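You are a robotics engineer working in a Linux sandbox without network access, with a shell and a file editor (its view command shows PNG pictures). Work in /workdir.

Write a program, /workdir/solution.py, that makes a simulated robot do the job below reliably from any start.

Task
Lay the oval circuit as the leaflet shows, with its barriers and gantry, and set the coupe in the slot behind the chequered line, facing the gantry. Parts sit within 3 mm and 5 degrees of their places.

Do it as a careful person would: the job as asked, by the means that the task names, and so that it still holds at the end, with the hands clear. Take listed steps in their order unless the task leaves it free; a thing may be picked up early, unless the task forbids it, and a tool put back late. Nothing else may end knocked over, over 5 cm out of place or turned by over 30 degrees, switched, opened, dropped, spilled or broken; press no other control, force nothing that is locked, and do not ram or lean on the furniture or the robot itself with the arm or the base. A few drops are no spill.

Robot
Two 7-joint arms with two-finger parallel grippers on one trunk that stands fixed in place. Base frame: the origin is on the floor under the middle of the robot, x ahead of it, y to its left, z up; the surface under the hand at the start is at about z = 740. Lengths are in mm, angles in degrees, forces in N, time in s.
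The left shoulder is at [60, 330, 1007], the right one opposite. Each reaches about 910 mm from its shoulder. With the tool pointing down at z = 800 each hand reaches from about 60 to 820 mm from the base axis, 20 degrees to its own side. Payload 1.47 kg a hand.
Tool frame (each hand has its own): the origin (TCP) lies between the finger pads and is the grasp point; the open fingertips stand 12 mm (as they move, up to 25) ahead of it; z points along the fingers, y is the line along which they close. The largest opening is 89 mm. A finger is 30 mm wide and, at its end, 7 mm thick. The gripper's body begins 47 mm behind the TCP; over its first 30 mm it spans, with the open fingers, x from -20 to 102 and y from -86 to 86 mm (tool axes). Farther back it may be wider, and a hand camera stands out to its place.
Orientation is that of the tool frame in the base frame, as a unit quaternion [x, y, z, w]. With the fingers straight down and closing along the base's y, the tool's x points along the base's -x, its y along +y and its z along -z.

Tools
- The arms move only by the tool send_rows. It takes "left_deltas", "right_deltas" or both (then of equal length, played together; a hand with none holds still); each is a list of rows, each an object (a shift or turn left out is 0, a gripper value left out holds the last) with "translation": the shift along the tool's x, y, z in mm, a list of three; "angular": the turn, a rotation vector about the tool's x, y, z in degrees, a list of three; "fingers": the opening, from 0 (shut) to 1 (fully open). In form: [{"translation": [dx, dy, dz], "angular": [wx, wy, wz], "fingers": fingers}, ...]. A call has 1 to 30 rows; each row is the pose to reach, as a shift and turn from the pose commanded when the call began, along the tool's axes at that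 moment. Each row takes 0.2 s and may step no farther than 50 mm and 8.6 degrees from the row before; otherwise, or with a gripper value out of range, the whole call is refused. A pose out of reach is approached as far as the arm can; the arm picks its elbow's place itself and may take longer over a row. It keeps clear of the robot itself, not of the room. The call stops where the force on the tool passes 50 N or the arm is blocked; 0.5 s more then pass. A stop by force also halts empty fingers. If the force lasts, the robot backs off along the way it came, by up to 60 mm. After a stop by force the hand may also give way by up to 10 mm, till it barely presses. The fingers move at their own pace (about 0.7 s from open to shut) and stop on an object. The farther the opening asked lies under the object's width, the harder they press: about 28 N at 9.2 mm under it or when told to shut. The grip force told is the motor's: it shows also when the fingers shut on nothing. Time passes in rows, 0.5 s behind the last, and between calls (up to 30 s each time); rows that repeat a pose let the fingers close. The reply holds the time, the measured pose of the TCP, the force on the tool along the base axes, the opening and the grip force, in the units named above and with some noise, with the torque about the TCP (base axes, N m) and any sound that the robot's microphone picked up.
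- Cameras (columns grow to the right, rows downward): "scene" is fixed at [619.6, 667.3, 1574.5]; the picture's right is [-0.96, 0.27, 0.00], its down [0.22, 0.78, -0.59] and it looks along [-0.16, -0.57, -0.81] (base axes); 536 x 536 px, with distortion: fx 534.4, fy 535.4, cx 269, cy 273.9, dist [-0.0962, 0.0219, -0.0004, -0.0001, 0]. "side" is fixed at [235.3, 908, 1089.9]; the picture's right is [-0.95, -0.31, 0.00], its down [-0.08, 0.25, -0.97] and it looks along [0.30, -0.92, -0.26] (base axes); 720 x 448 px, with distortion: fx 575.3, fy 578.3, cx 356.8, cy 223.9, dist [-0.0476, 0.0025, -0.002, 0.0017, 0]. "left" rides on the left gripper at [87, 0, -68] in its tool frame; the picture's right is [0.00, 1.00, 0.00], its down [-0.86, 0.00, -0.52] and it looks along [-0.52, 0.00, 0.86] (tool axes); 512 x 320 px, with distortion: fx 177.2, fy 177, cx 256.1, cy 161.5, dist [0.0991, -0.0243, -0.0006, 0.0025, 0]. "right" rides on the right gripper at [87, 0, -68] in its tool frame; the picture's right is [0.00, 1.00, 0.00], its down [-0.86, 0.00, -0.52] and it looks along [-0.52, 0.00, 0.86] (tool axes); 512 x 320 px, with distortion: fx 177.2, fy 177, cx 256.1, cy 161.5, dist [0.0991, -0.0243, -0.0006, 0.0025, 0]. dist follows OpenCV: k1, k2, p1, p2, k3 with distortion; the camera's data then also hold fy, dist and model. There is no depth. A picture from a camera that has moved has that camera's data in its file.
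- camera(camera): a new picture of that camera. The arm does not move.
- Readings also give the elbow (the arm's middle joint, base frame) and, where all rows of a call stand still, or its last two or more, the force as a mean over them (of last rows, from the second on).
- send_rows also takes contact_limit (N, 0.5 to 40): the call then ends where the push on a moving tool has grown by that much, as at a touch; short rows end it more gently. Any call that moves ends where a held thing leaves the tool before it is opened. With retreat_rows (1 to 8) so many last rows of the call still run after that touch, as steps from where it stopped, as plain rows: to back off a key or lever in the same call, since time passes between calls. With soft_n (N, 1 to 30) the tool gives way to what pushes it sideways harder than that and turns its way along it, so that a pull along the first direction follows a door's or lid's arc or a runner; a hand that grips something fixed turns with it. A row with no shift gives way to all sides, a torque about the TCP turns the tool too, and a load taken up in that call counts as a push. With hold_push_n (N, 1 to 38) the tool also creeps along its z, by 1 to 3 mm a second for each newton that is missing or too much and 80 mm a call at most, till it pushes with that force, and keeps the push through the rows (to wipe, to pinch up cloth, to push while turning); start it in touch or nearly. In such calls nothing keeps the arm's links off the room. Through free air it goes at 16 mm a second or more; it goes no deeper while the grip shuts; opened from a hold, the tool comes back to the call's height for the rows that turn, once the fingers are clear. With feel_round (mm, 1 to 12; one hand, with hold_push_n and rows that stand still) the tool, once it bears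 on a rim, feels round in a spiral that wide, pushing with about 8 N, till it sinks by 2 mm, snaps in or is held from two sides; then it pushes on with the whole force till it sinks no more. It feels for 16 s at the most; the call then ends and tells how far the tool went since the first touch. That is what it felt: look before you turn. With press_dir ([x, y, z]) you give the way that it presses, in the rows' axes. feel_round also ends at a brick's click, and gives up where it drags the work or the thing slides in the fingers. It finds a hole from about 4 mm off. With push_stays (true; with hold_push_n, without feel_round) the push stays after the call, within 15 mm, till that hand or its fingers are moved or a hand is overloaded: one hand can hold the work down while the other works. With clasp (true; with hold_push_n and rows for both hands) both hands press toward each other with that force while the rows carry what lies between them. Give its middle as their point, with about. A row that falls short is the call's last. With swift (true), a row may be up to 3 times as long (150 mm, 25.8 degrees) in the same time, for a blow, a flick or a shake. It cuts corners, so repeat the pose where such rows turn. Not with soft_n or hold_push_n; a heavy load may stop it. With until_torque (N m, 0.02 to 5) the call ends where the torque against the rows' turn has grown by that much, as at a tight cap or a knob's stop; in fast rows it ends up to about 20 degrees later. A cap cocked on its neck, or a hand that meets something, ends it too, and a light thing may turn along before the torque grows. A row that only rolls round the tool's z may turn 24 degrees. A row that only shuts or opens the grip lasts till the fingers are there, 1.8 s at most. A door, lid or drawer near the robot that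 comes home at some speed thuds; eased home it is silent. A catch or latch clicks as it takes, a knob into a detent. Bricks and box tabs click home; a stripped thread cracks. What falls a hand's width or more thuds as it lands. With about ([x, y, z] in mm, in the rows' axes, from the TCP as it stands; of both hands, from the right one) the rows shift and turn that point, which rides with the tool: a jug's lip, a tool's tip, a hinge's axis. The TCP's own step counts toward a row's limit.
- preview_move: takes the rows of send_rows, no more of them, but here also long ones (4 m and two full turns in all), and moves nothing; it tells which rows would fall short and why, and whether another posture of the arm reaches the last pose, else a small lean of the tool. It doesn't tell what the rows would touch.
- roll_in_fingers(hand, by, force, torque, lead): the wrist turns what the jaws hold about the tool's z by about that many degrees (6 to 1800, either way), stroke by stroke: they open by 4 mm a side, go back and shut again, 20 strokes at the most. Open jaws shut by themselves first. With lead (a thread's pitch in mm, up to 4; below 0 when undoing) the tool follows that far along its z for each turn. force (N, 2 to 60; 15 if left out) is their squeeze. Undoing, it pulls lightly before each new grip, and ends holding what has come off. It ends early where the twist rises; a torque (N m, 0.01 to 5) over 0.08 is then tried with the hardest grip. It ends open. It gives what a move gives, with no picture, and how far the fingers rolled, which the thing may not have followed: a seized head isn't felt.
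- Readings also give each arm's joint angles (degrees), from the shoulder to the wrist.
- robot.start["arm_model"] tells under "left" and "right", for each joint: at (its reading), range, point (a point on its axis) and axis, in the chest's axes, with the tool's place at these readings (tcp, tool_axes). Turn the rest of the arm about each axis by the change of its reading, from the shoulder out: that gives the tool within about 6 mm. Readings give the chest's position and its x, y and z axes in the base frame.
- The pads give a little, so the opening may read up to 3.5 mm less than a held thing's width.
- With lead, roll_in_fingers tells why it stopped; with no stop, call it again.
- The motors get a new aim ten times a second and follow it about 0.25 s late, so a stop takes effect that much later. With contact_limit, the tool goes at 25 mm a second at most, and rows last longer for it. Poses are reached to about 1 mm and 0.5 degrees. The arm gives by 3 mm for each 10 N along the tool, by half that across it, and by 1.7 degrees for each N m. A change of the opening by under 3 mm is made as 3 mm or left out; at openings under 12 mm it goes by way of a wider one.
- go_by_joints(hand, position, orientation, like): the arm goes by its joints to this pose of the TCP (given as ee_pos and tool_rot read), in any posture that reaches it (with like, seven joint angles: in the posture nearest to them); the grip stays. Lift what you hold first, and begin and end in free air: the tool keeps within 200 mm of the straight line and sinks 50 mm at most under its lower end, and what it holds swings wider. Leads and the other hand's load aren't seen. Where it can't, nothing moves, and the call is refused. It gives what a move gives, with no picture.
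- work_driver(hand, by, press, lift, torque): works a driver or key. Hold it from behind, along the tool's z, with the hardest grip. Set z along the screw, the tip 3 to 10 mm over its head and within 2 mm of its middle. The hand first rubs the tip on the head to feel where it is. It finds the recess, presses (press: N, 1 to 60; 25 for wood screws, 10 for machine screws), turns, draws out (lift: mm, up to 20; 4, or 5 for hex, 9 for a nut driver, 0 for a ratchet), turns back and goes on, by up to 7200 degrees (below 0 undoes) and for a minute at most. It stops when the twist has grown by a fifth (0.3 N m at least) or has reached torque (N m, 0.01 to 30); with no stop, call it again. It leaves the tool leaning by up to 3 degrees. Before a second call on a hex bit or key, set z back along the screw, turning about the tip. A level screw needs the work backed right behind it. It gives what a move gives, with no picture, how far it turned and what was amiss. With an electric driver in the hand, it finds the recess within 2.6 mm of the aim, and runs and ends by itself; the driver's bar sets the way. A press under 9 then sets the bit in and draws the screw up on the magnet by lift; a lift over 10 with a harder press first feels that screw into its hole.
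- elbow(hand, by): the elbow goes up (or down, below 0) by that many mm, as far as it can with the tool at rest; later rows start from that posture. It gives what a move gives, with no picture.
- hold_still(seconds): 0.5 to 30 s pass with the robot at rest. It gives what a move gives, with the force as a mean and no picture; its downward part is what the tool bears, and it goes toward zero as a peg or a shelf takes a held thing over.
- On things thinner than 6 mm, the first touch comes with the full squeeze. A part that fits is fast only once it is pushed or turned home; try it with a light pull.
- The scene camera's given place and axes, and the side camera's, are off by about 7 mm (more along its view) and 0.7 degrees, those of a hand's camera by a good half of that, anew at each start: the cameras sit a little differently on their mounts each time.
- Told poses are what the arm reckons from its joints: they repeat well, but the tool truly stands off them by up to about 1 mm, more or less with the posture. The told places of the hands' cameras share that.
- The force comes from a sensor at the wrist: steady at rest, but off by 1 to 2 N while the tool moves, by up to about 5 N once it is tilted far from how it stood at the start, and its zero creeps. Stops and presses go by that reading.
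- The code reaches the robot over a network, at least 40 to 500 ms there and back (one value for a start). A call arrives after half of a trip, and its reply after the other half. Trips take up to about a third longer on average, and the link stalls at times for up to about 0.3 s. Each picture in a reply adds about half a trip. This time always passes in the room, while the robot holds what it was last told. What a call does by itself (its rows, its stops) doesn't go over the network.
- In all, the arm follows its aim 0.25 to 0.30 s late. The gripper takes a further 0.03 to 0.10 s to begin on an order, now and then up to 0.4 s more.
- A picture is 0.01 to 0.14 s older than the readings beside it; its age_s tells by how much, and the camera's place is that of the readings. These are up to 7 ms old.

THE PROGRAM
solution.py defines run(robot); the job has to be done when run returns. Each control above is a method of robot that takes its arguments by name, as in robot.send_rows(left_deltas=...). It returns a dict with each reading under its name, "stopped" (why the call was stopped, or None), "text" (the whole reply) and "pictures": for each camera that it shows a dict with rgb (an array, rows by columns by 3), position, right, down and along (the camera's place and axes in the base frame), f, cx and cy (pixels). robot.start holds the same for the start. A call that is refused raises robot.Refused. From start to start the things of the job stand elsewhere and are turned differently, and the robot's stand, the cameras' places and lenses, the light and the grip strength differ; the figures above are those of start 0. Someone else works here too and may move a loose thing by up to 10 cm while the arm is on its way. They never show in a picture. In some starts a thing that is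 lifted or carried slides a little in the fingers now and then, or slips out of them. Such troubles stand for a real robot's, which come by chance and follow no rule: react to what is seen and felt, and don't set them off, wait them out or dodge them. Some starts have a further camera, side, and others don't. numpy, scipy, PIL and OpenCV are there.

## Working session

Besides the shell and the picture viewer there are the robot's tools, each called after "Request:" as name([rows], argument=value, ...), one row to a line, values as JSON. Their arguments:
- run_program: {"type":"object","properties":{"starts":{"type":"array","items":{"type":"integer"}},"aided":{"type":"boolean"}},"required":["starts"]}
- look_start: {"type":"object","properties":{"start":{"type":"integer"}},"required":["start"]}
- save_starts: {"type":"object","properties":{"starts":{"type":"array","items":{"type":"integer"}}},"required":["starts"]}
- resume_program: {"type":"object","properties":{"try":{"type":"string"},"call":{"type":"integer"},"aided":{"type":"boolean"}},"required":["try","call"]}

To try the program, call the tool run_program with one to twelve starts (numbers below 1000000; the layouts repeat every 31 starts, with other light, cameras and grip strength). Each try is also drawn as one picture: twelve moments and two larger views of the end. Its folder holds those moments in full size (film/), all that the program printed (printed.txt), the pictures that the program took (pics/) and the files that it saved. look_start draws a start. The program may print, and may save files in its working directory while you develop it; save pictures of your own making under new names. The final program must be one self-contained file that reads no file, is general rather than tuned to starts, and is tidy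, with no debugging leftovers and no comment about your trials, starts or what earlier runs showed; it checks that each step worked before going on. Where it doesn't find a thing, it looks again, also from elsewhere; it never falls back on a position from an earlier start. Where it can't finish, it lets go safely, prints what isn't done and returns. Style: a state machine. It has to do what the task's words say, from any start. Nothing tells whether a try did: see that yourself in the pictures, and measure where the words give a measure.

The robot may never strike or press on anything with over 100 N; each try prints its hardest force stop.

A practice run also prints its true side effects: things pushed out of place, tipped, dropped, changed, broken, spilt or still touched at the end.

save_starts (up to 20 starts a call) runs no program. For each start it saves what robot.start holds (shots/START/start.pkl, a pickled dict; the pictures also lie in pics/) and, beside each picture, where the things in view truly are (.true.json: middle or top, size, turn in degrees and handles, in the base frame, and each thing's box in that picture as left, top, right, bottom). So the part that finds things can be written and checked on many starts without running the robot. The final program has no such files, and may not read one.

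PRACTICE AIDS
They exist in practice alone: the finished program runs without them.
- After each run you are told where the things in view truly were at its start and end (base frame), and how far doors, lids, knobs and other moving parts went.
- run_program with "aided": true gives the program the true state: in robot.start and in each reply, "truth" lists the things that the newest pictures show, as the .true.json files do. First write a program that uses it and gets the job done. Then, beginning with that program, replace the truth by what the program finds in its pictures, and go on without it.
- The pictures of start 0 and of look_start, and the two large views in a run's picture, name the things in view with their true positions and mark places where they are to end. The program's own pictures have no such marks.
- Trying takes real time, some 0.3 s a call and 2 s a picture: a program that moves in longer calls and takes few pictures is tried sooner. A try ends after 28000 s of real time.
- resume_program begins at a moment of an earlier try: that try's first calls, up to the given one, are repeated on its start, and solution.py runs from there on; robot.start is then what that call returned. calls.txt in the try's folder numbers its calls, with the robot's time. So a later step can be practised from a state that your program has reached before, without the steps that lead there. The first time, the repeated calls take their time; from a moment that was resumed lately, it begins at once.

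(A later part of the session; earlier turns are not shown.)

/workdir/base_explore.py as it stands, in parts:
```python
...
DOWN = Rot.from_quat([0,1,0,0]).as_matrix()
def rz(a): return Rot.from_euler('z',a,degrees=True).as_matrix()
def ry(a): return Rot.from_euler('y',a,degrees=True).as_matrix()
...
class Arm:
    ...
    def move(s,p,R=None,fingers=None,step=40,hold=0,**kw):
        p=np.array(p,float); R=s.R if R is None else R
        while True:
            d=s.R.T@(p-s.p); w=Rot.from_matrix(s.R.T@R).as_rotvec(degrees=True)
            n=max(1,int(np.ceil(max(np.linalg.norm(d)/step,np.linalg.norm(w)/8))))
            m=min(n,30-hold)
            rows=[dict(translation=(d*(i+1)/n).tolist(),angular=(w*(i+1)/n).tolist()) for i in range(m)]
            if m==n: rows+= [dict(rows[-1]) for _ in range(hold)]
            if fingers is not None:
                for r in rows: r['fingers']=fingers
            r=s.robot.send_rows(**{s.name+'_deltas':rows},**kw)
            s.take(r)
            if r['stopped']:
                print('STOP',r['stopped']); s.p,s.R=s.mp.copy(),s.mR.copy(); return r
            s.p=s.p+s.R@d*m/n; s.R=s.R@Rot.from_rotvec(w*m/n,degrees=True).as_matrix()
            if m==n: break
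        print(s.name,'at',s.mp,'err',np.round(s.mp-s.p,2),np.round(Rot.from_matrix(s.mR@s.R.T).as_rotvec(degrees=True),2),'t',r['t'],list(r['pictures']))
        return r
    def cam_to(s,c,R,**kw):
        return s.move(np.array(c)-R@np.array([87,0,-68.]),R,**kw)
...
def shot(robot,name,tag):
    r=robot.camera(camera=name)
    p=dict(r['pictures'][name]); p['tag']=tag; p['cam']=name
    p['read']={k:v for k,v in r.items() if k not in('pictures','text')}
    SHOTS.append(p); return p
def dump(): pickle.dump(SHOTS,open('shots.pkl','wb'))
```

View /workdir/v/a.png

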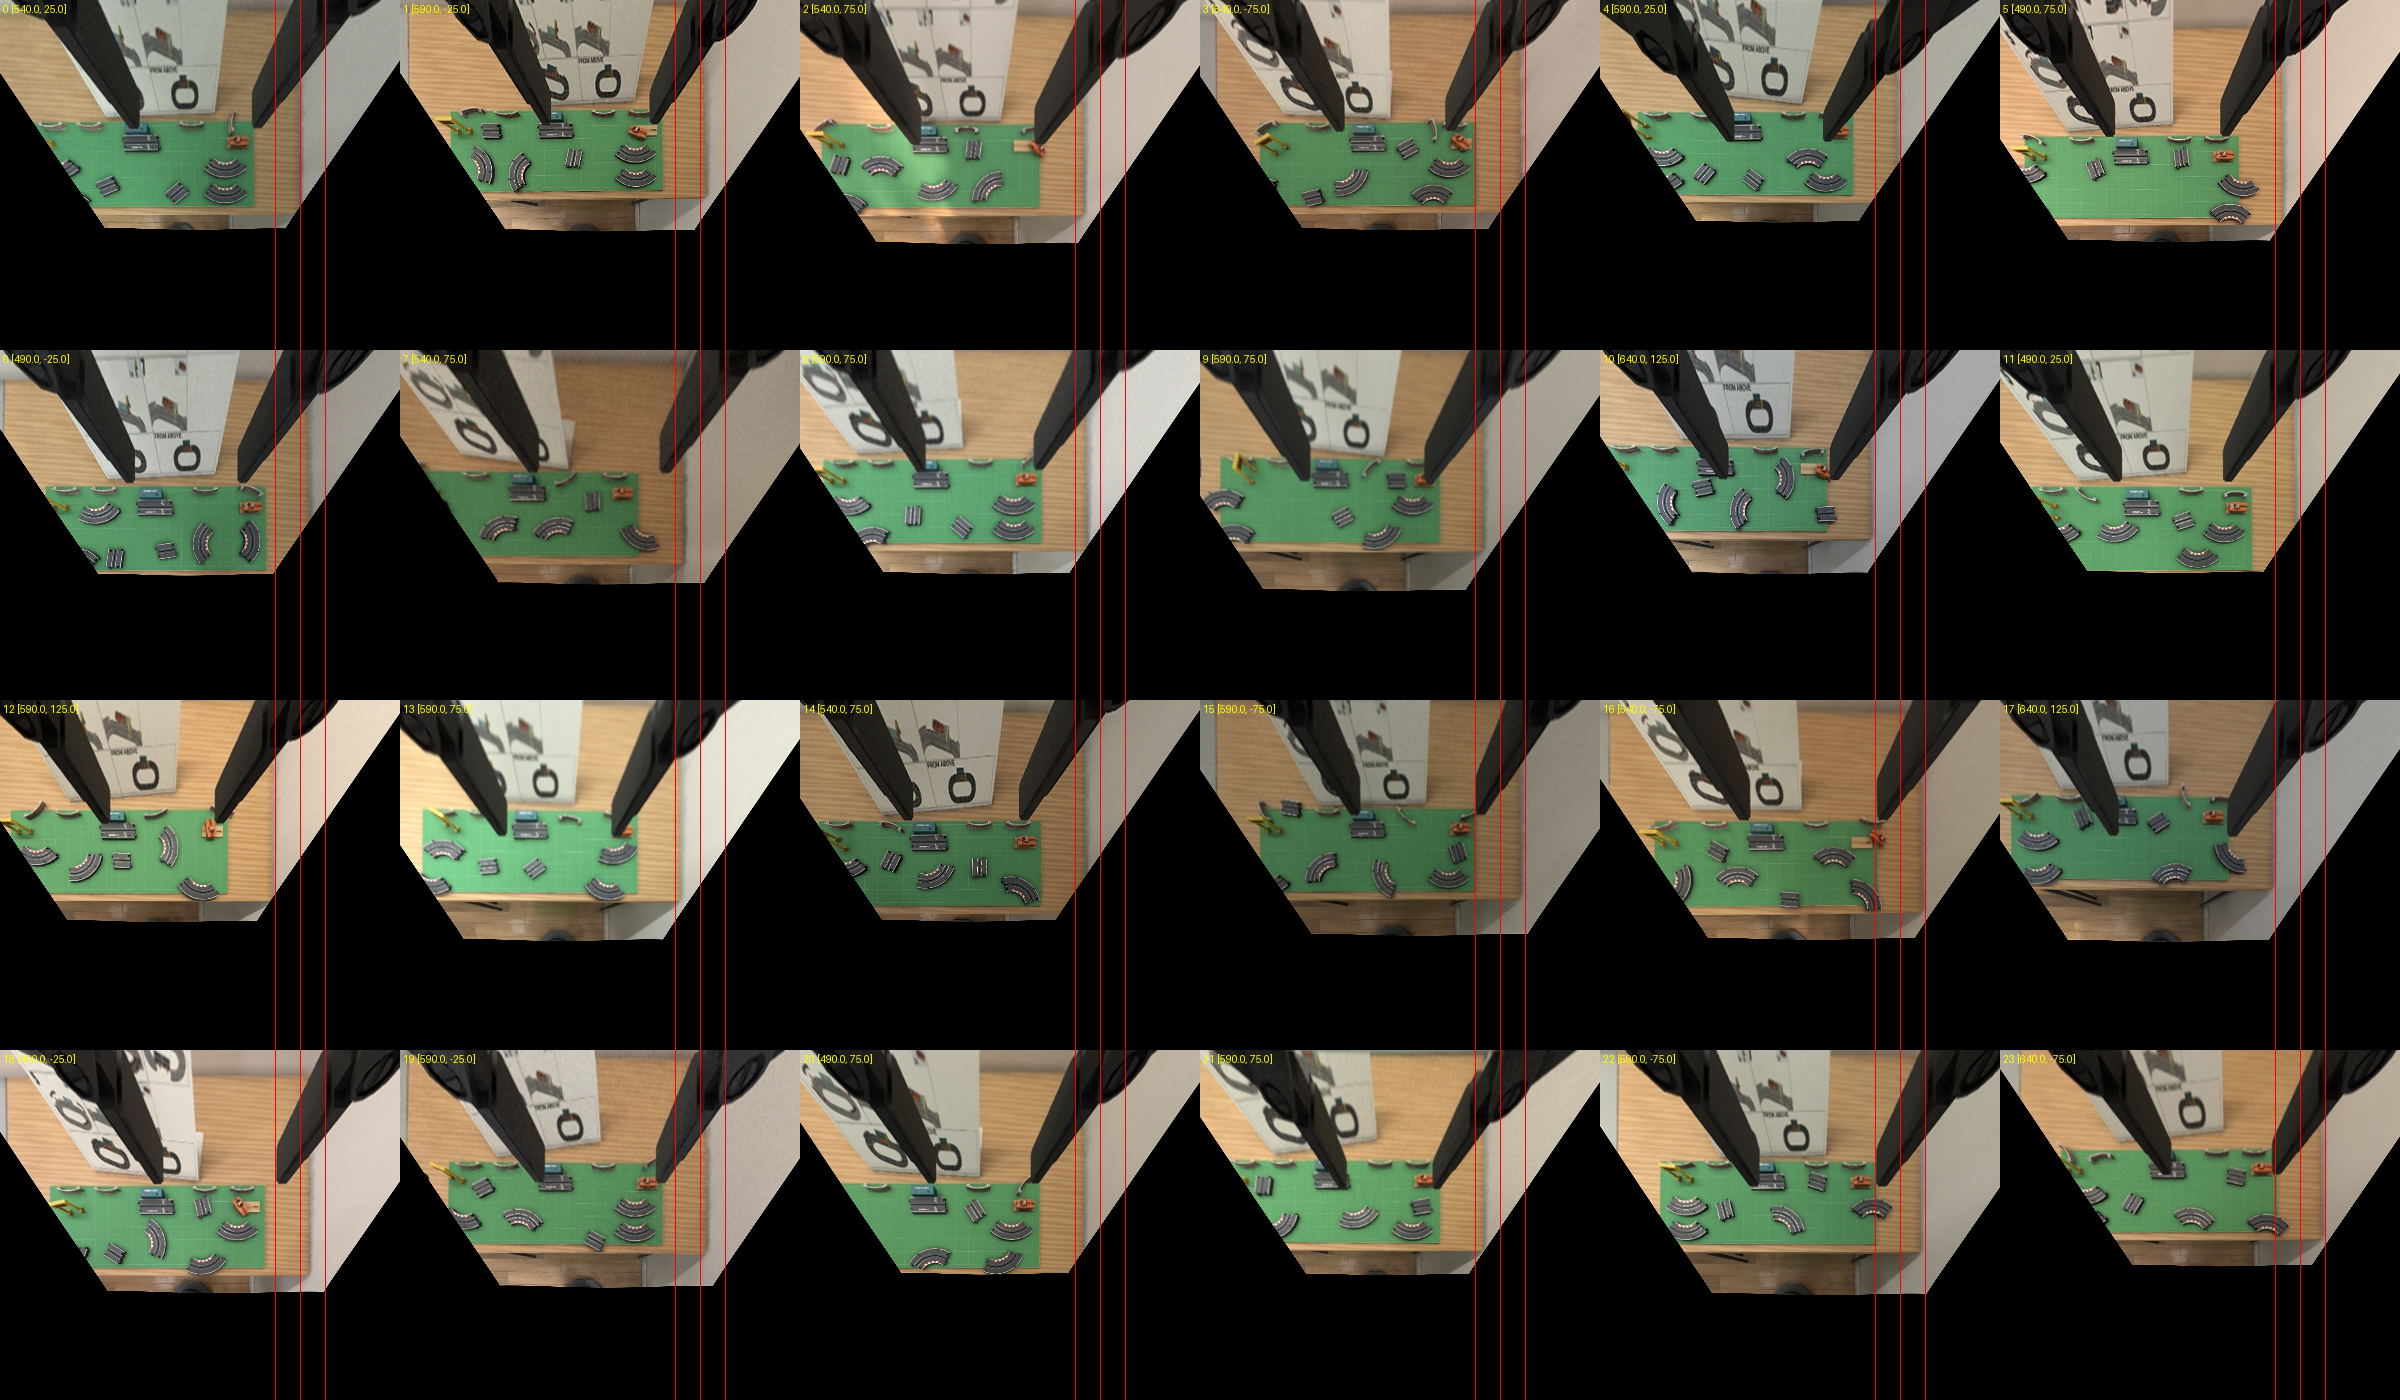

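```bash
cd /workdir; python3 - <<'E'
s=open('base_explore.py').read()
s=s.replace("""            s.p=s.p+s.R@d*m/n; s.R=s.R@Rot.from_rotvec(w*m/n,degrees=True).as_matrix()
""","""            s.p=s.p+s.R@d*m/n; s.R=s.R@Rot.from_rotvec(w*m/n,degrees=True).as_matrix()
            if np.linalg.norm(s.p-s.mp)>4:
                print('SHORT',r['text'].split('chest axes')[1]); s.p,s.R=s.mp.copy(),s.mR.copy(); return r
""").replace("list(r['pictures']))","r[s.name+'_joint angles'])")
open('base_explore.py','w').write(s)
E
cat base_explore.py > solution.py; cat >> solution.py <<'E'
def look(robot,L,target,dist,yaw,tilt,tag):
    # tilt: angle of the view from the vertical
    R=rz(yaw)@ry(31.1-tilt)@DOWN
    along=R@np.array([-0.517,0,0.856])
    L.cam_to(np.array(target)-along*dist,R,hold=1)
    shot(robot,L.name,tag)
def run(robot):
    L=Arm(robot,'left'); Rr=Arm(robot,'right')
    pv=robot.preview_move(left_deltas=[dict(translation=[-100,0,0]),dict(translation=[-500,0,0])]); print(pv)
    pv=robot.preview_move(left_deltas=[dict(translation=[-100,0,0])]); print(pv)
    R=ry(-26)@DOWN
    n=np.array([-0.84,0,0.54])
    for (x,z) in ((820,940),(780,880),(745,820)):
        for y in (240,130,20):
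            c=np.array([x,y,z])+n*165
            L.cam_to(c,R)
            shot(robot,'left',f'leaf')
    L.move([520,100,900],DOWN)
    T=[565,75,755]
    for yaw,tilt,d in ((0,31,125),(0,0,150),(-45,31,125),(-90,31,125),(-90,10,140),(-45,10,140),(0,15,200),(45,31,125),(90,31,125),(90,10,140),(90,55,150)):
        look(robot,L,T,d,yaw,tilt,'term')
    L.move([520,100,900],DOWN)
    for T,tag in (([518,213,755],'short'),([631,265,755],'barrier'),([342,482,755],'curve')):
        for yaw,tilt,d in ((0,31,125),(0,0,150),(-45,31,125),(-90,31,125),(-90,10,140),(45,31,125),(90,31,125)):
            look(robot,L,T,d,yaw,tilt,tag)
        L.move(L.p+[0,0,130]); L.move(L.p,DOWN)
    for yaw,tilt,d in ((0,31,165),(0,0,180),(-45,31,165),(-90,31,165),(-90,10,180),(45,31,165),(90,31,165),(0,55,190)):
        look(robot,L,[565,440,775],d,yaw,tilt,'gantry')
    dump()
E
```

```text
(no output)
```

Request:
run_program(starts=[5])

```text
start 5: the program ran to its end; ended at 112 s after 108 calls; force stops 0; side effects: none; picture: runs/005_start5/film.png
truly, at the start (base frame, mm): curved track piece middle [340.0, -316.0, 755.0], turned 86.0 degrees; crash barrier middle [631.0, -115.0, 754.0], turned -90.0 degrees; curved track piece middle [342.0, 482.0, 755.0], turned -83.0 degrees; crash barrier middle [631.0, 265.0, 754.0], turned -90.0 degrees; curved track piece middle [448.0, -347.0, 755.0], turned -104.0 degrees; crash barrier middle [631.0, -260.0, 754.0], turned -90.0 degrees; curved track piece middle [502.0, 490.0, 755.0], turned -92.0 degrees; crash barrier middle [635.0, 457.0, 754.0], turned 71.0 degrees; short track piece middle [518.0, 213.0, 751.0], turned -159.0 degrees; short track piece middle [559.0, -123.0, 751.0], turned -173.0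 degrees; start gantry middle [565.0, 440.0, 774.0], turned 0.0 degrees; racing coupe middle [565.0, -291.0, 759.0], turned -90.0 degrees; circuit work board middle [490.0, 75.0, 745.0], turned -90.0 degrees; terminal track middle [582.0, 75.0, 758.0], turned -90.0 degrees; circuit leaflet middle [784.0, 125.0, 873.0], turned -86.0 degrees
truly, at the end (base frame, mm): curved track piece middle [340.0, -316.0, 755.0], turned 86.0 degrees; crash barrier middle [631.0, -115.0, 754.0], turned -90.0 degrees; curved track piece middle [342.0, 482.0, 755.0], turned -83.0 degrees; crash barrier middle [631.0, 265.0, 754.0], turned -90.0 degrees; curved track piece middle [448.0, -347.0, 755.0], turned -104.0 degrees; crash barrier middle [631.0, -260.0, 754.0], turned -90.0 degrees; curved track piece middle [502.0, 490.0, 755.0], turned -92.0 degrees; crash barrier middle [635.0, 457.0, 754.0], turned 71.0 degrees; short track piece middle [518.0, 213.0, 751.0], turned -159.0 degrees; short track piece middle [559.0, -123.0, 751.0], turned -173.0 degrees; start gantry middle [565.0, 440.0, 774.0], turned 0.0 degrees; racing coupe middle [565.0, -291.0, 759.0], turned -90.0 degrees; circuit work board middle [490.0, 75.0, 745.0], turned -90.0 degrees; terminal track middle [582.0, 75.0, 758.0], turned -90.0 degrees; circuit leaflet middle [792.0, 123.0, 873.0], turned -88.0 degrees
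87 0.14] [0.91 1.38 3.63] t 67.4 [136.9, -92.4, -82.5, 89.5, -92.1, 99.2, -175.3]
SHORT : [[1.0, 0.0, 0.0], [0.0, 1.0, 0.0], [0.0, 0.0, 1.0]]
SHORT : [[1.0, 0.0, 0.0], [0.0, 1.0, 0.0], [0.0, 0.0, 1.0]]
left at [646.1 281.1 794. ] err [-0.77  0.23  0.04] [ 0.13  0.08 -0.08] t 72.3 [131.9, -93.6, -81.8, 92.5, -93.2, 98.5, -91.2]
left at [630.8 287.4 794.3] err [-0.2  -0.04  0.34] [-0.06 -0.   -0.08] t 74.4 [128.6, -94.8, -81.2, 97.2, -93.7, 99.3, -45.1]
left at [630.3 288.2 923.7] err [-0.7   0.76 -0.26] [ 0.02  0.08 -0.08] t 75.9 [132.4, -84.5, -71.0, 90.0, -84.1, 108.9, -45.8]
left at [630.4 287.9 924. ] err [-0.6   0.46  0.04] [ 0.11 -0.   -0.34] t 78.9 [133.1, -85.9, -69.5, 89.9, -85.8, 110.5, -135.8]
left at [364.1 481.8 794.1] err [-0.34 -0.2   0.14] [0.   0.01 0.  ] t 81.6 [61.2, -97.5, -82.3, 147.5, -87.5, 100.5, -151.5]
left at [381.2 482.3 802.1] err [-0.09  0.3   0.26] [-0.2   0.22 -0.3 ] t 83.3 [91.0, -85.7, -86.5, 117.5, -68.1, 118.2, -147.3]
SHORT : [[1.0, 0.0, 0.0001], [0.0, 1.0, 0.0], [-0.0001, 0.0, 1.0]]
SHORT : [[1.0, 0.0, 0.0], [0.0, 1.0, 0.0], [0.0, 0.0, 1.0]]
SHORT : [[1.0, 0.0, 0.0], [0.0, 1.0, 0.0], [0.0, 0.0, 1.0]]
left at [357.5 497.9 794. ] err [-0.37  0.03  0.04] [ 0.24  0.12 -0.23] t 89.9 [58.5, -96.6, -82.5, 147.3, -87.3, 99.8, -109.6]
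left at [341.7 504.6 794. ] err [-0.3   0.16  0.04] [ 0.18  0.08 -0.16] t 92.0 [54.3, -96.2, -82.5, 149.3, -86.8, 99.3, -66.8]
left at [341.6 504.2 924.7] err [-0.4  -0.24  0.74] [ 0.18 -0.08 -0.32] t 93.5 [60.7, -89.3, -60.2, 140.6, -65.9, 107.8, -65.1]
left at [342.  504.7 924.7] err [0.   0.26 0.74] [-0.11 -0.   -0.34] t 96.5 [68.0, -100.8, -56.7, 139.4, -70.6, 119.5, -150.9]
left at [566.6 439.4 848.4] err [-0.22 -0.6   0.16] [-0.    0.13 -0.23] t 98.7 [105.5, -93.8, -74.7, 108.5, -88.7, 105.9, -146.6]
left at [603.3 439.7 851.1] err [-0.97 -0.3  -0.74] [ 0.05  0.22 -0.25] t 100.5 [142.6, -82.7, -85.6, 50.5, -78.5, 128.3, -163.2]
SHORT : [[1.0, 0.0001, 0.0], [-0.0001, 1.0, 0.0], [0.0, 0.0, 1.0]]
SHORT : [[1.0, 0.0, 0.0], [0.0, 1.0, 0.0], [0.0, 0.0, 1.0]]
SHORT : [[1.0, 0.0, 0.0], [0.0, 1.0, 0.0], [0.0, 0.0, 1.0]]
left at [565.6 441.2 848.3] err [-0.69 -0.09  0.06] [ 0.18 -0.03  0.03] t 106.9 [106.5, -98.8, -71.3, 108.9, -92.6, 110.5, -101.5]
left at [564.9 442.1 848.7] err [-0.1   0.28  0.46] [0.26 0.   0.16] t 109.0 [105.5, -96.0, -73.2, 108.9, -90.4, 107.8, -56.4]
left at [515.8 440.3 857.1] err [-0.59  0.3   0.12] [-0.05 -0.23  0.22] t 112.3 [77.3, -96.0, -79.7, 140.1, -100.5, 81.9, -143.0]
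```

```bash
cd /workdir; head -c 9000 runs/005_start5/printed.txt
```

```text
{'stopped': None, 'text': 'left hand would fall short: row 2 (row 2: joint 1 at its end (1 is at the shoulder); short by 220.0 mm and 0.0 degrees; no clear posture reaches the last pose from here)', 'left hand would fall short': 'row 2 (row 2: joint 1 at its end (1 is at the shoulder); short by 220.0 mm and 0.0 degrees; no clear posture reaches the last pose from here)', 'pictures': {}}
{'stopped': None, 'text': 'every row is in reach', 'every row is in reach': '', 'pictures': {}}
left at [ 789.2  239.8 1006.3] err [-0.2  -0.2   0.18] [ 0.05  0.59 -0.22] t 2.7 [155.1, -47.1, -123.9, 68.4, -50.5, 60.0, -149.8]
left at [ 789.4  129.6 1005.3] err [-0.   -0.4  -0.82] [ 0.14  0.35 -0.09] t 4.2 [170.8, -52.3, -125.6, 57.3, -55.7, 65.8, -142.3]
SHORT : [[1.0, 0.0001, 0.0], [-0.0001, 1.0, 0.0], [0.0, 0.0, 1.0]]
left at [748.2 238.1 946.3] err [-1.2  -1.9   0.18] [-0.09 -0.24 -0.14] t 7.2 [137.1, -73.7, -85.6, 86.8, -92.6, 76.6, -133.5]
left at [748.6 128.7 946.5] err [-0.8  -1.3   0.38] [-0.03 -0.02  0.11] t 8.6 [152.7, -72.6, -88.4, 78.3, -93.9, 79.0, -126.8]
left at [749.6  21.2 946.4] err [0.2  1.2  0.28] [-0.03 -0.13  0.11] t 10.7 [172.3, -72.6, -92.8, 61.7, -94.5, 80.6, -124.8]
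left at [714.6 238.9 886.5] err [ 0.2  -1.1   0.38] [-0.2  -0.24 -0.16] t 12.7 [130.5, -75.9, -89.4, 99.0, -96.5, 71.7, -127.1]
left at [714.9 130.7 886.1] err [ 0.5   0.7  -0.02] [-0.03 -0.13  0.11] t 14.7 [146.0, -75.2, -91.2, 91.6, -97.8, 74.9, -119.3]
left at [714.   19.3 885.8] err [-0.4  -0.7  -0.32] [-0.   -0.02 -0.  ] t 16.2 [164.7, -76.0, -93.3, 77.6, -99.0, 78.0, -115.5]
left at [520.6  99.7 899.7] err [ 0.6 -0.3 -0.3] [-0.11 -0.11 -0.11] t 18.8 [141.0, -74.6, -79.8, 107.1, -72.3, 94.7, -109.9]
left at [587.1  74.6 794.7] err [-0.34 -0.4   0.74] [-0.23 -0.21 -0.11] t 21.1 [151.5, -81.6, -92.4, 93.8, -81.8, 86.9, -115.2]
left at [601.4  73.9 800.7] err [-2.89 -1.1  -1.14] [-0.03 -5.22 -0.11] t 22.6 [175.7, -84.3, -94.3, 46.5, -64.9, 109.6, -134.8]
left at [578.9  58.6 790.9] err [-1.97 -0.53 -3.06] [-0.05 -5.41 -0.23] t 25.1 [151.1, -82.6, -91.9, 99.0, -88.0, 85.2, -155.1]
SHORT : [[1.0, 0.0, 0.0], [0.0, 1.0, 0.0], [0.0, 0.0, 1.0]]
SHORT : [[1.0, 0.0, 0.0], [0.0, 1.0, 0.0], [0.0, 0.0, 1.0]]
left at [587.2  53.1 797.9] err [-0.64  0.94 -0.2 ] [-1.62 -1.13 -1.41] t 30.2 [175.4, -84.7, -90.0, 61.5, -81.4, 111.3, -168.7]
left at [575.7  77.2 857.6] err [-2.16  2.2  -1.1 ] [-1.63 -1.4  -1.74] t 32.3 [158.8, -83.2, -82.9, 76.8, -71.6, 105.3, -122.8]
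left at [581.   91.7 792.1] err [ 0.13  0.83 -1.86] [-1.4  -1.3  -1.82] t 34.4 [146.6, -86.5, -88.5, 99.0, -86.8, 89.0, -71.2]
left at [565.3  99.  791.4] err [ 0.3   1.56 -2.56] [-1.36 -1.46 -1.62] t 36.5 [143.5, -85.3, -89.3, 103.7, -86.0, 87.6, -24.5]
left at [565.4 108.9 795.5] err [ 0.4  1.6 -2.6] [-1.33 -1.41 -1.8 ] t 38.0 [129.6, -97.3, -86.8, 110.9, -85.0, 75.8, -32.8]
left at [563.7  61.  813.2] err [-1.3   1.83 -0.85] [-1.57 -1.47 -1.64] t 40.1 [168.5, -75.4, -96.3, 84.4, -84.0, 105.8, -20.7]
SHORT : [[1.0, 0.0, 0.0], [0.0, 1.0, 0.0001], [0.0, -0.0001, 1.0]]
left at [540.6 214.1 794.8] err [0.16 1.1  0.84] [ 0.23 -0.1   0.23] t 44.9 [124.9, -89.5, -85.2, 116.0, -87.5, 94.3, -118.9]
left at [557.6 212.9 802.6] err [ 0.31 -0.1   0.76] [0.14 0.22 0.08] t 46.6 [148.1, -87.2, -88.4, 73.9, -65.2, 114.9, -132.5]
left at [534.2 197.8 795.4] err [0.33 0.67 1.44] [-0.03  0.04 -0.03] t 48.9 [126.7, -91.6, -84.0, 116.4, -88.7, 96.2, -161.9]
SHORT : [[1.0, 0.0, 0.0], [0.0, 1.0, 0.0], [0.0, 0.0, 1.0]]
SHORT : [[1.0, 0.0, 0.0], [0.0, 1.0, 0.0], [0.0, 0.0, 1.0]]
left at [533.6 228.5 794.1] err [-0.27 -0.37  0.14] [ 0.04  0.29 -0.33] t 54.9 [122.1, -92.0, -83.9, 117.9, -88.6, 96.5, -75.2]
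left at [517.6 235.6 793.6] err [-0.4   0.16 -0.36] [ 0.02  0.08 -0.16] t 57.0 [118.9, -92.1, -84.0, 122.0, -88.5, 96.1, -29.4]
left at [517.7 235.4 923.9] err [-0.3  -0.04 -0.06] [ 0.02  0.08 -0.32] t 58.5 [122.4, -83.6, -69.2, 114.9, -74.9, 105.7, -29.6]
left at [518.2 235.4 924.5] err [ 0.2  -0.04  0.54] [ 0.11  0.   -0.34] t 61.4 [125.1, -89.3, -65.9, 114.4, -78.9, 111.6, -118.7]
left at [652.9 265.3 793.4] err [-0.54  0.3  -0.56] [-0.11  0.24 -0.23] t 63.2 [135.0, -95.0, -80.4, 90.2, -94.8, 99.7, -135.8]
SHORT : [[1.0, 0.0, 0.0], [0.0, 1.0, 0.0], [0.0, 0.0, 1.0]]
left at [647.5 250.  794.1] err [0.63 0.87 0.14] [0.91 1.38 3.63] t 67.4 [136.9, -92.4, -82.5, 89.5, -92.1, 99.2, -175.3]
SHORT : [[1.0, 0.0, 0.0], [0.0, 1.0, 0.0], [0.0, 0.0, 1.0]]
SHORT : [[1.0, 0.0, 0.0], [0.0, 1.0, 0.0], [0.0, 0.0, 1.0]]
left at [646.1 281.1 794. ] err [-0.77  0.23  0.04] [ 0.13  0.08 -0.08] t 72.3 [131.9, -93.6, -81.8, 92.5, -93.2, 98.5, -91.2]
left at [630.8 287.4 794.3] err [-0.2  -0.04  0.34] [-0.06 -0.   -0.08] t 74.4 [128.6, -94.8, -81.2, 97.2, -93.7, 99.3, -45.1]
left at [630.3 288.2 923.7] err [-0.7   0.76 -0.26] [ 0.02  0.08 -0.08] t 75.9 [132.4, -84.5, -71.0, 90.0, -84.1, 108.9, -45.8]
left at [630.4 287.9 924. ] err [-0.6   0.46  0.04] [ 0.11 -0.   -0.34] t 78.9 [133.1, -85.9, -69.5, 89.9, -85.8, 110.5, -135.8]
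left at [364.1 481.8 794.1] err [-0.34 -0.2   0.14] [0.   0.01 0.  ] t 81.6 [61.2, -97.5, -82.3, 147.5, -87.5, 100.5, -151.5]
left at [381.2 482.3 802.1] err [-0.09  0.3   0.26] [-0.2   0.22 -0.3 ] t 83.3 [91.0, -85.7, -86.5, 117.5, -68.1, 118.2, -147.3]
SHORT : [[1.0, 0.0, 0.0001], [0.0, 1.0, 0.0], [-0.0001, 0.0, 1.0]]
SHORT : [[1.0, 0.0, 0.0], [0.0, 1.0, 0.0], [0.0, 0.0, 1.0]]
SHORT : [[1.0, 0.0, 0.0], [0.0, 1.0, 0.0], [0.0, 0.0, 1.0]]
left at [357.5 497.9 794. ] err [-0.37  0.03  0.04] [ 0.24  0.12 -0.23] t 89.9 [58.5, -96.6, -82.5, 147.3, -87.3, 99.8, -109.6]
left at [341.7 504.6 794. ] err [-0.3   0.16  0.04] [ 0.18  0.08 -0.16] t 92.0 [54.3, -96.2, -82.5, 149.3, -86.8, 99.3, -66.8]
left at [341.6 504.2 924.7] err [-0.4  -0.24  0.74] [ 0.18 -0.08 -0.32] t 93.5 [60.7, -89.3, -60.2, 140.6, -65.9, 107.8, -65.1]
left at [342.  504.7 924.7] err [0.   0.26 0.74] [-0.11 -0.   -0.34] t 96.5 [68.0, -100.8, -56.7, 139.4, -70.6, 119.5, -150.9]
left at [566.6 439.4 848.4] err [-0.22 -0.6   0.16] [-0.    0.13 -0.23] t 98.7 [105.5, -93.8, -74.7, 108.5, -88.7, 105.9, -146.6]
left at [603.3 439.7 851.1] err [-0.97 -0.3  -0.74] [ 0.05  0.22 -0.25] t 100.5 [142.6, -82.7, -85.6, 50.5, -78.5, 128.3, -163.2]
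SHORT : [[1.0, 0.0001, 0.0], [-0.0001, 1.0, 0.0], [0.0, 0.0, 1.0]]
SHORT : [[1.0, 0.0, 0.0], [0.0, 1.0, 0.0], [0.0, 0.0, 1.0]]
SHORT : [[1.0, 0.0, 0.0], [0.0, 1.0, 0.0], [0.0, 0.0, 1.0]]
left at [565.6 441.2 848.3] err [-0.69 -0.09  0.06] [ 0.18 -0.03  0.03] t 106.9 [106.5, -98.8, -71.3, 108.9, -92.6, 110.5, -101.5]
left at [564.9 442.1 848.7] err [-0.1   0.28  0.46] [0.26 0.   0.16] t 109.0 [105.5, -96.0, -73.2, 108.9, -90.4, 107.8, -56.4]
left at [515.8 440.3 857.1] err [-0.59  0.3   0.12] [-0.05 -0.23  0.22] t 112.3 [77.3, -96.0, -79.7, 140.1, -100.5, 81.9, -143.0]
```

```bash
cd /workdir; python3 -c "
from geo import *
S=pickle.load(open('runs/005_start5/shots.pkl','rb'))
print([(i,s['tag']) for i,s in enumerate(S)])
W=Image.new('RGB',(1024*2,640*2))
for i,k in enumerate((1,4,5,8)):
    W.paste(Image.fromarray(S[k]['rgb'][::-1,::-1]).resize((1024,640),Image.LANCZOS),((i%2)*1024,(i//2)*640))
W.save('v/a.png')
"
```

```text
[(0, 'leaf'), (1, 'leaf'), (2, 'leaf'), (3, 'leaf'), (4, 'leaf'), (5, 'leaf'), (6, 'leaf'), (7, 'leaf'), (8, 'leaf'), (9, 'term'), (10, 'term'), (11, 'term'), (12, 'term'), (13, 'term'), (14, 'term'), (15, 'term'), (16, 'term'), (17, 'term'), (18, 'term'), (19, 'term'), (20, 'short'), (21, 'short'), (22, 'short'), (23, 'short'), (24, 'short'), (25, 'short'), (26, 'short'), (27, 'barrier'), (28, 'barrier'), (29, 'barrier'), (30, 'barrier'), (31, 'barrier'), (32, 'barrier'), (33, 'barrier'), (34, 'curve'), (35, 'curve'), (36, 'curve'), (37, 'curve'), (38, 'curve'), (39, 'curve'), (40, 'curve'), (41, 'gantry'), (42, 'gantry'), (43, 'gantry'), (44, 'gantry'), (45, 'gantry'), (46, 'gantry'), (47, 'gantry'), (48, 'gantry')]
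```

View /workdir/v/a.png

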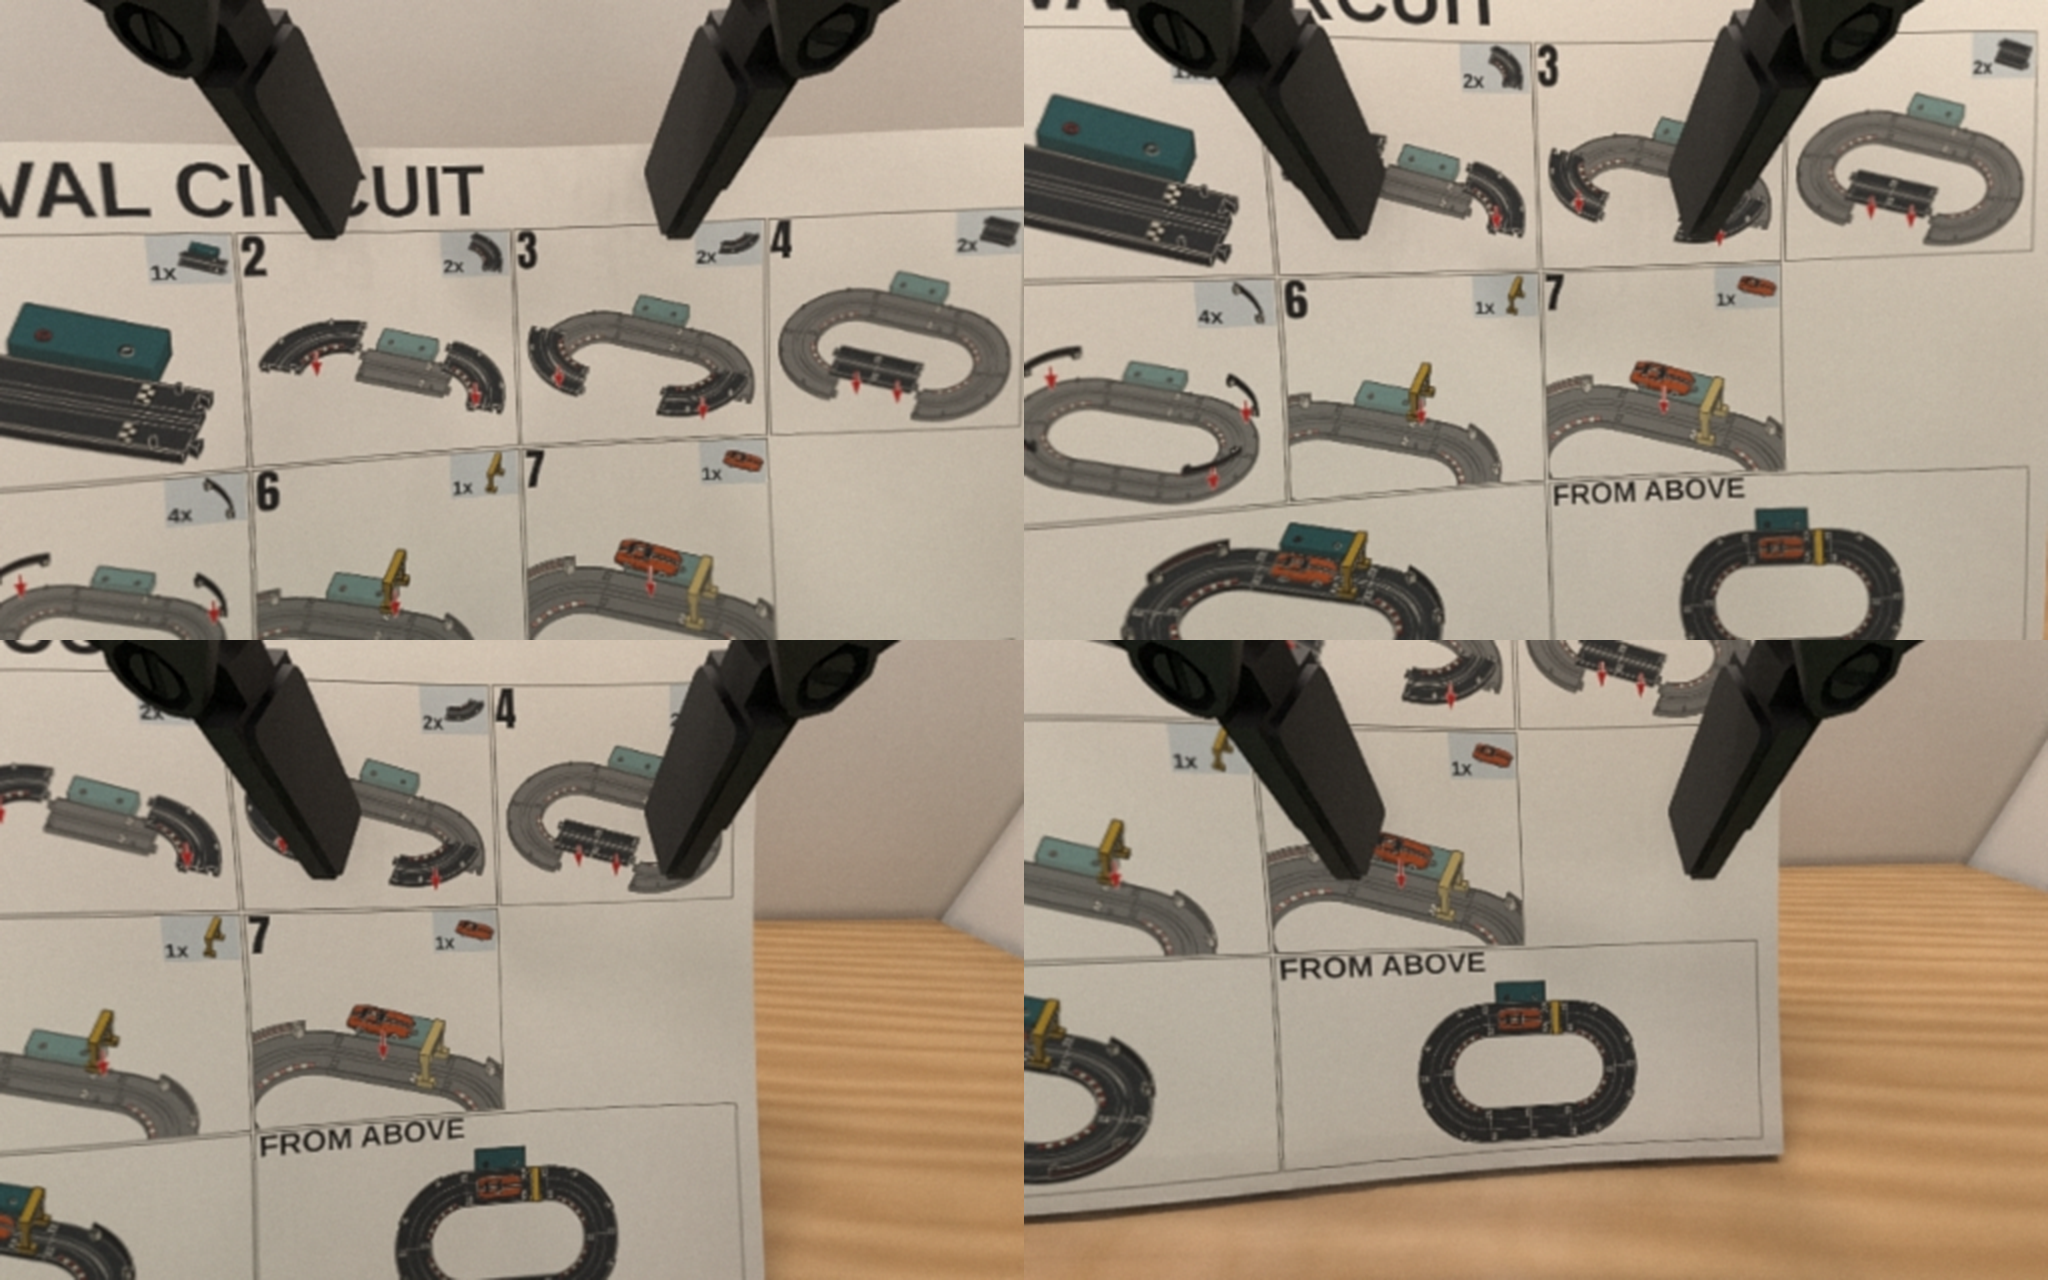

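```bash
cd /workdir; cat > mont.py <<'E'
from geo import *
import sys
def mont(ims,n,path='v/a.png',scale=2):
    ims=[Image.fromarray(np.ascontiguousarray(i)) for i in ims]
    ims=[i.resize((int(i.width*scale),int(i.height*scale)),Image.LANCZOS) for i in ims]
    w=max(i.width for i in ims); h=max(i.height for i in ims)
    W=Image.new('RGB',(w*n,h*((len(ims)+n-1)//n)))
    for k,i in enumerate(ims): W.paste(i,((k%n)*w,(k//n)*h))
    W.save(path)
def gam(im,g=0.6): return (255*(im/255.)**g).astype(np.uint8)
E
python3 -c "
from mont import *
S=pickle.load(open('runs/005_start5/shots.pkl','rb'))
mont([gam(S[k]['rgb'][60:260,110:400]) for k in (9,10,17,19)],2,scale=3)
mont([gam(S[k]['rgb'][60:260,110:400]) for k in (21,26,35,40)],2,'v/b.png',scale=3)
"
```

```text
(no output)
```

View /workdir/v/a.png

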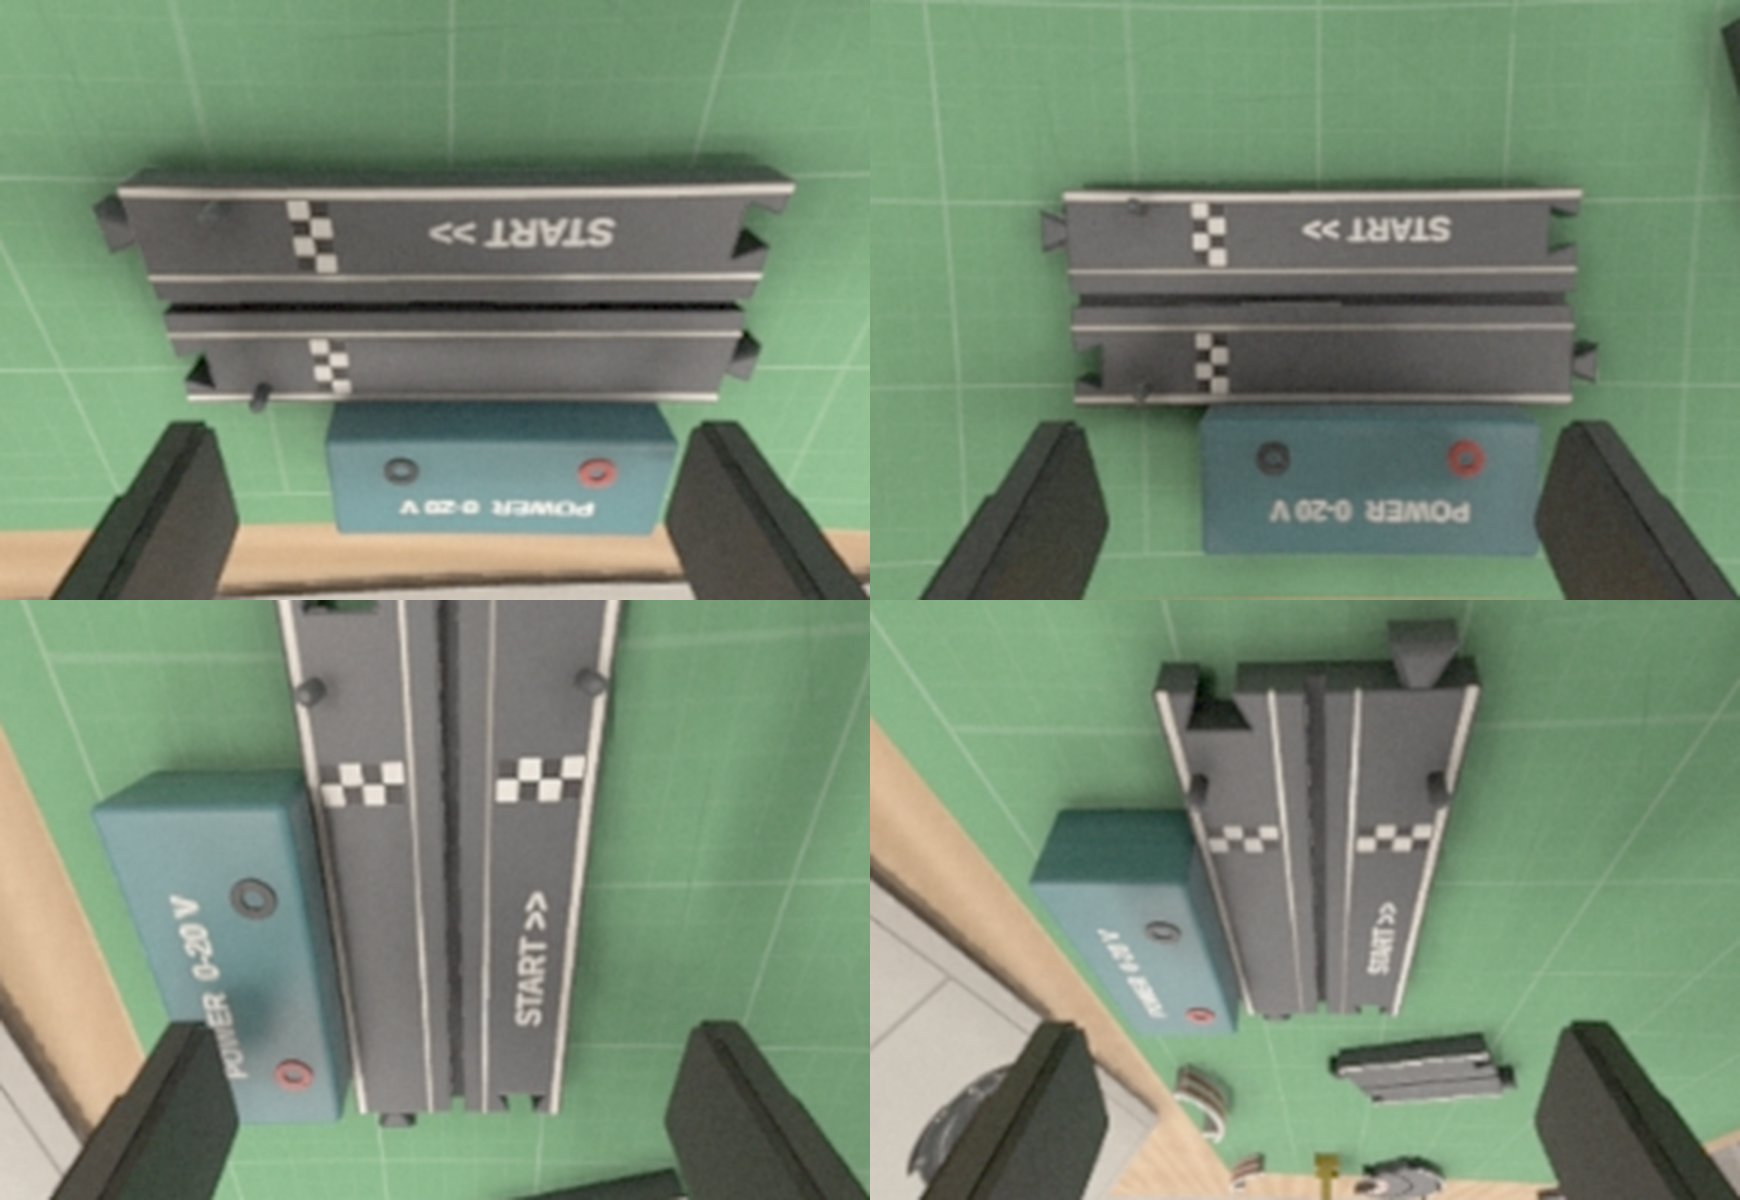

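View /workdir/v/b.png

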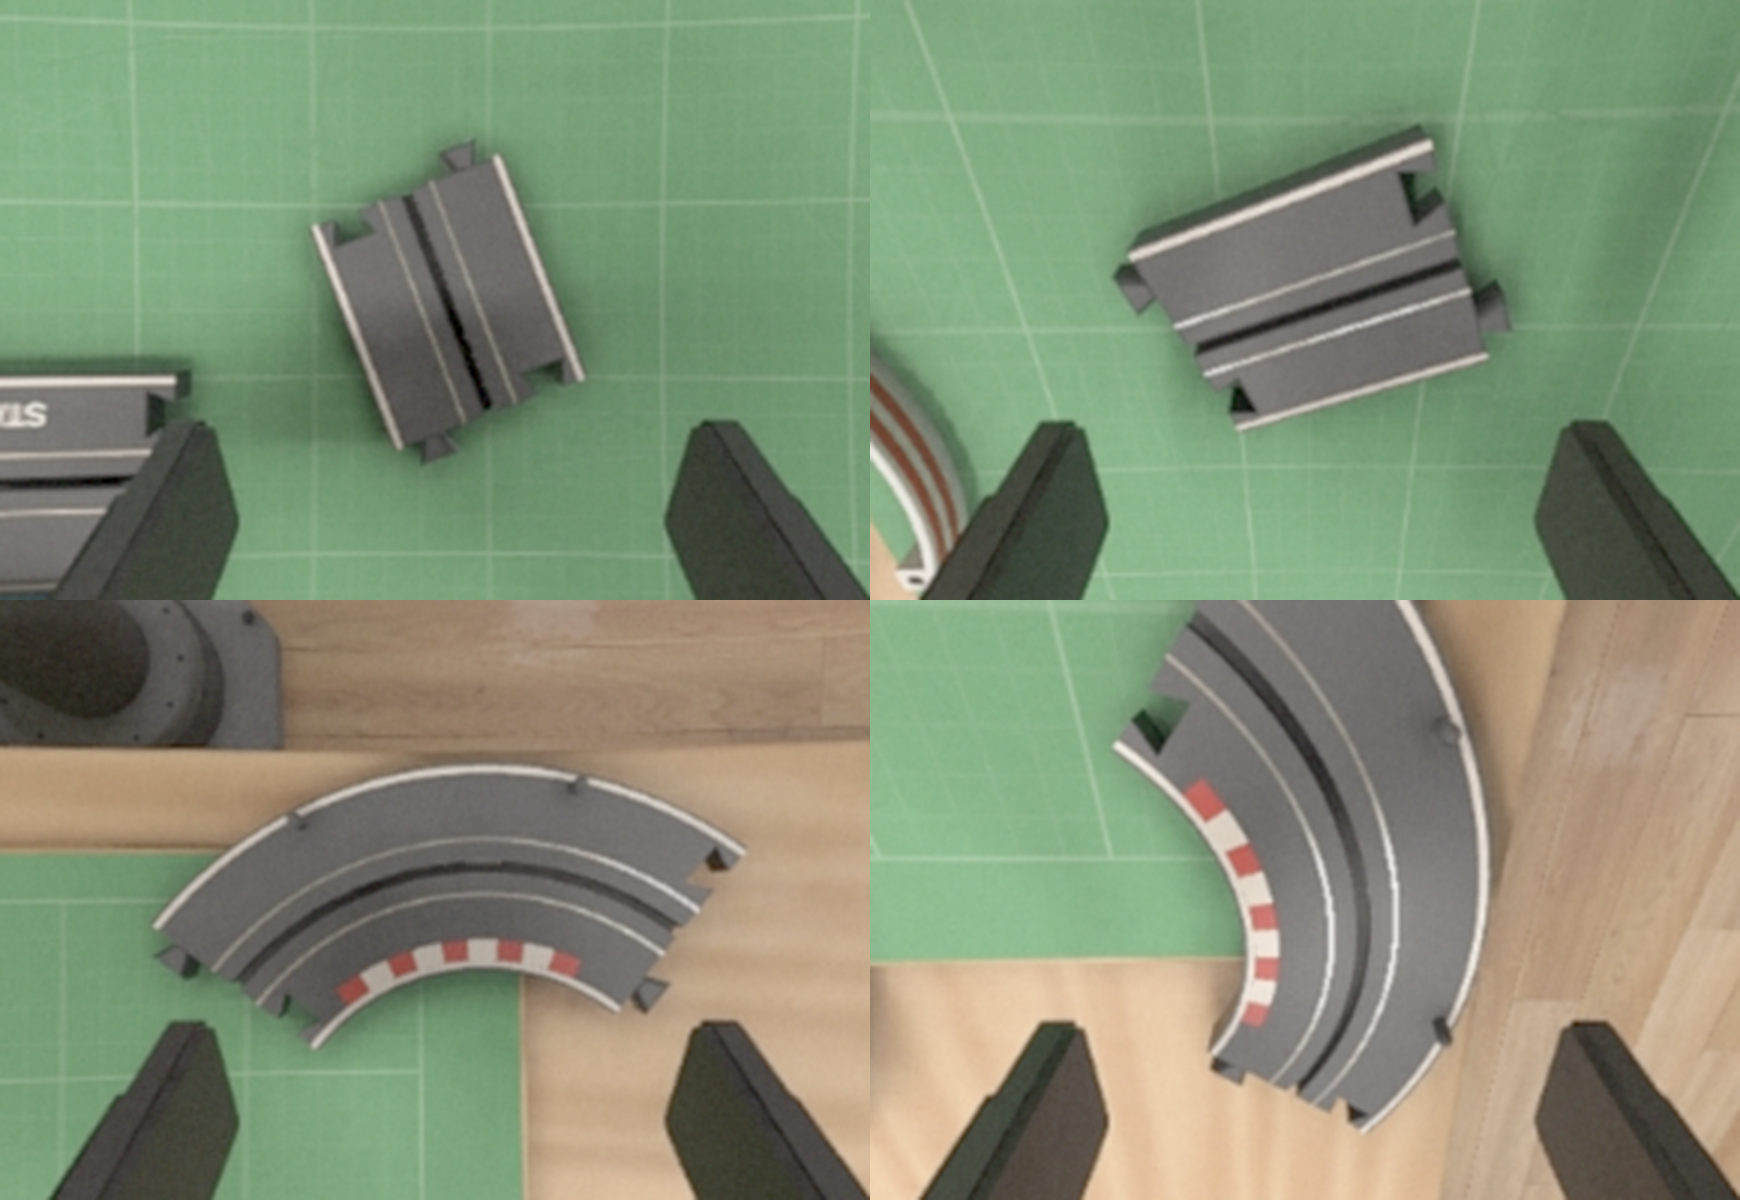

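```bash
cd /workdir; python3 -c "
from mont import *
S=pickle.load(open('runs/005_start5/shots.pkl','rb'))
mont([gam(S[k]['rgb'][80:240,150:360],.8) for k in (27,28,32,33)]+[gam(S[k]['rgb'][80:240,150:360],.8) for k in (41,42,46,47,48)],3,scale=3)
"
```

```text
(no output)
```

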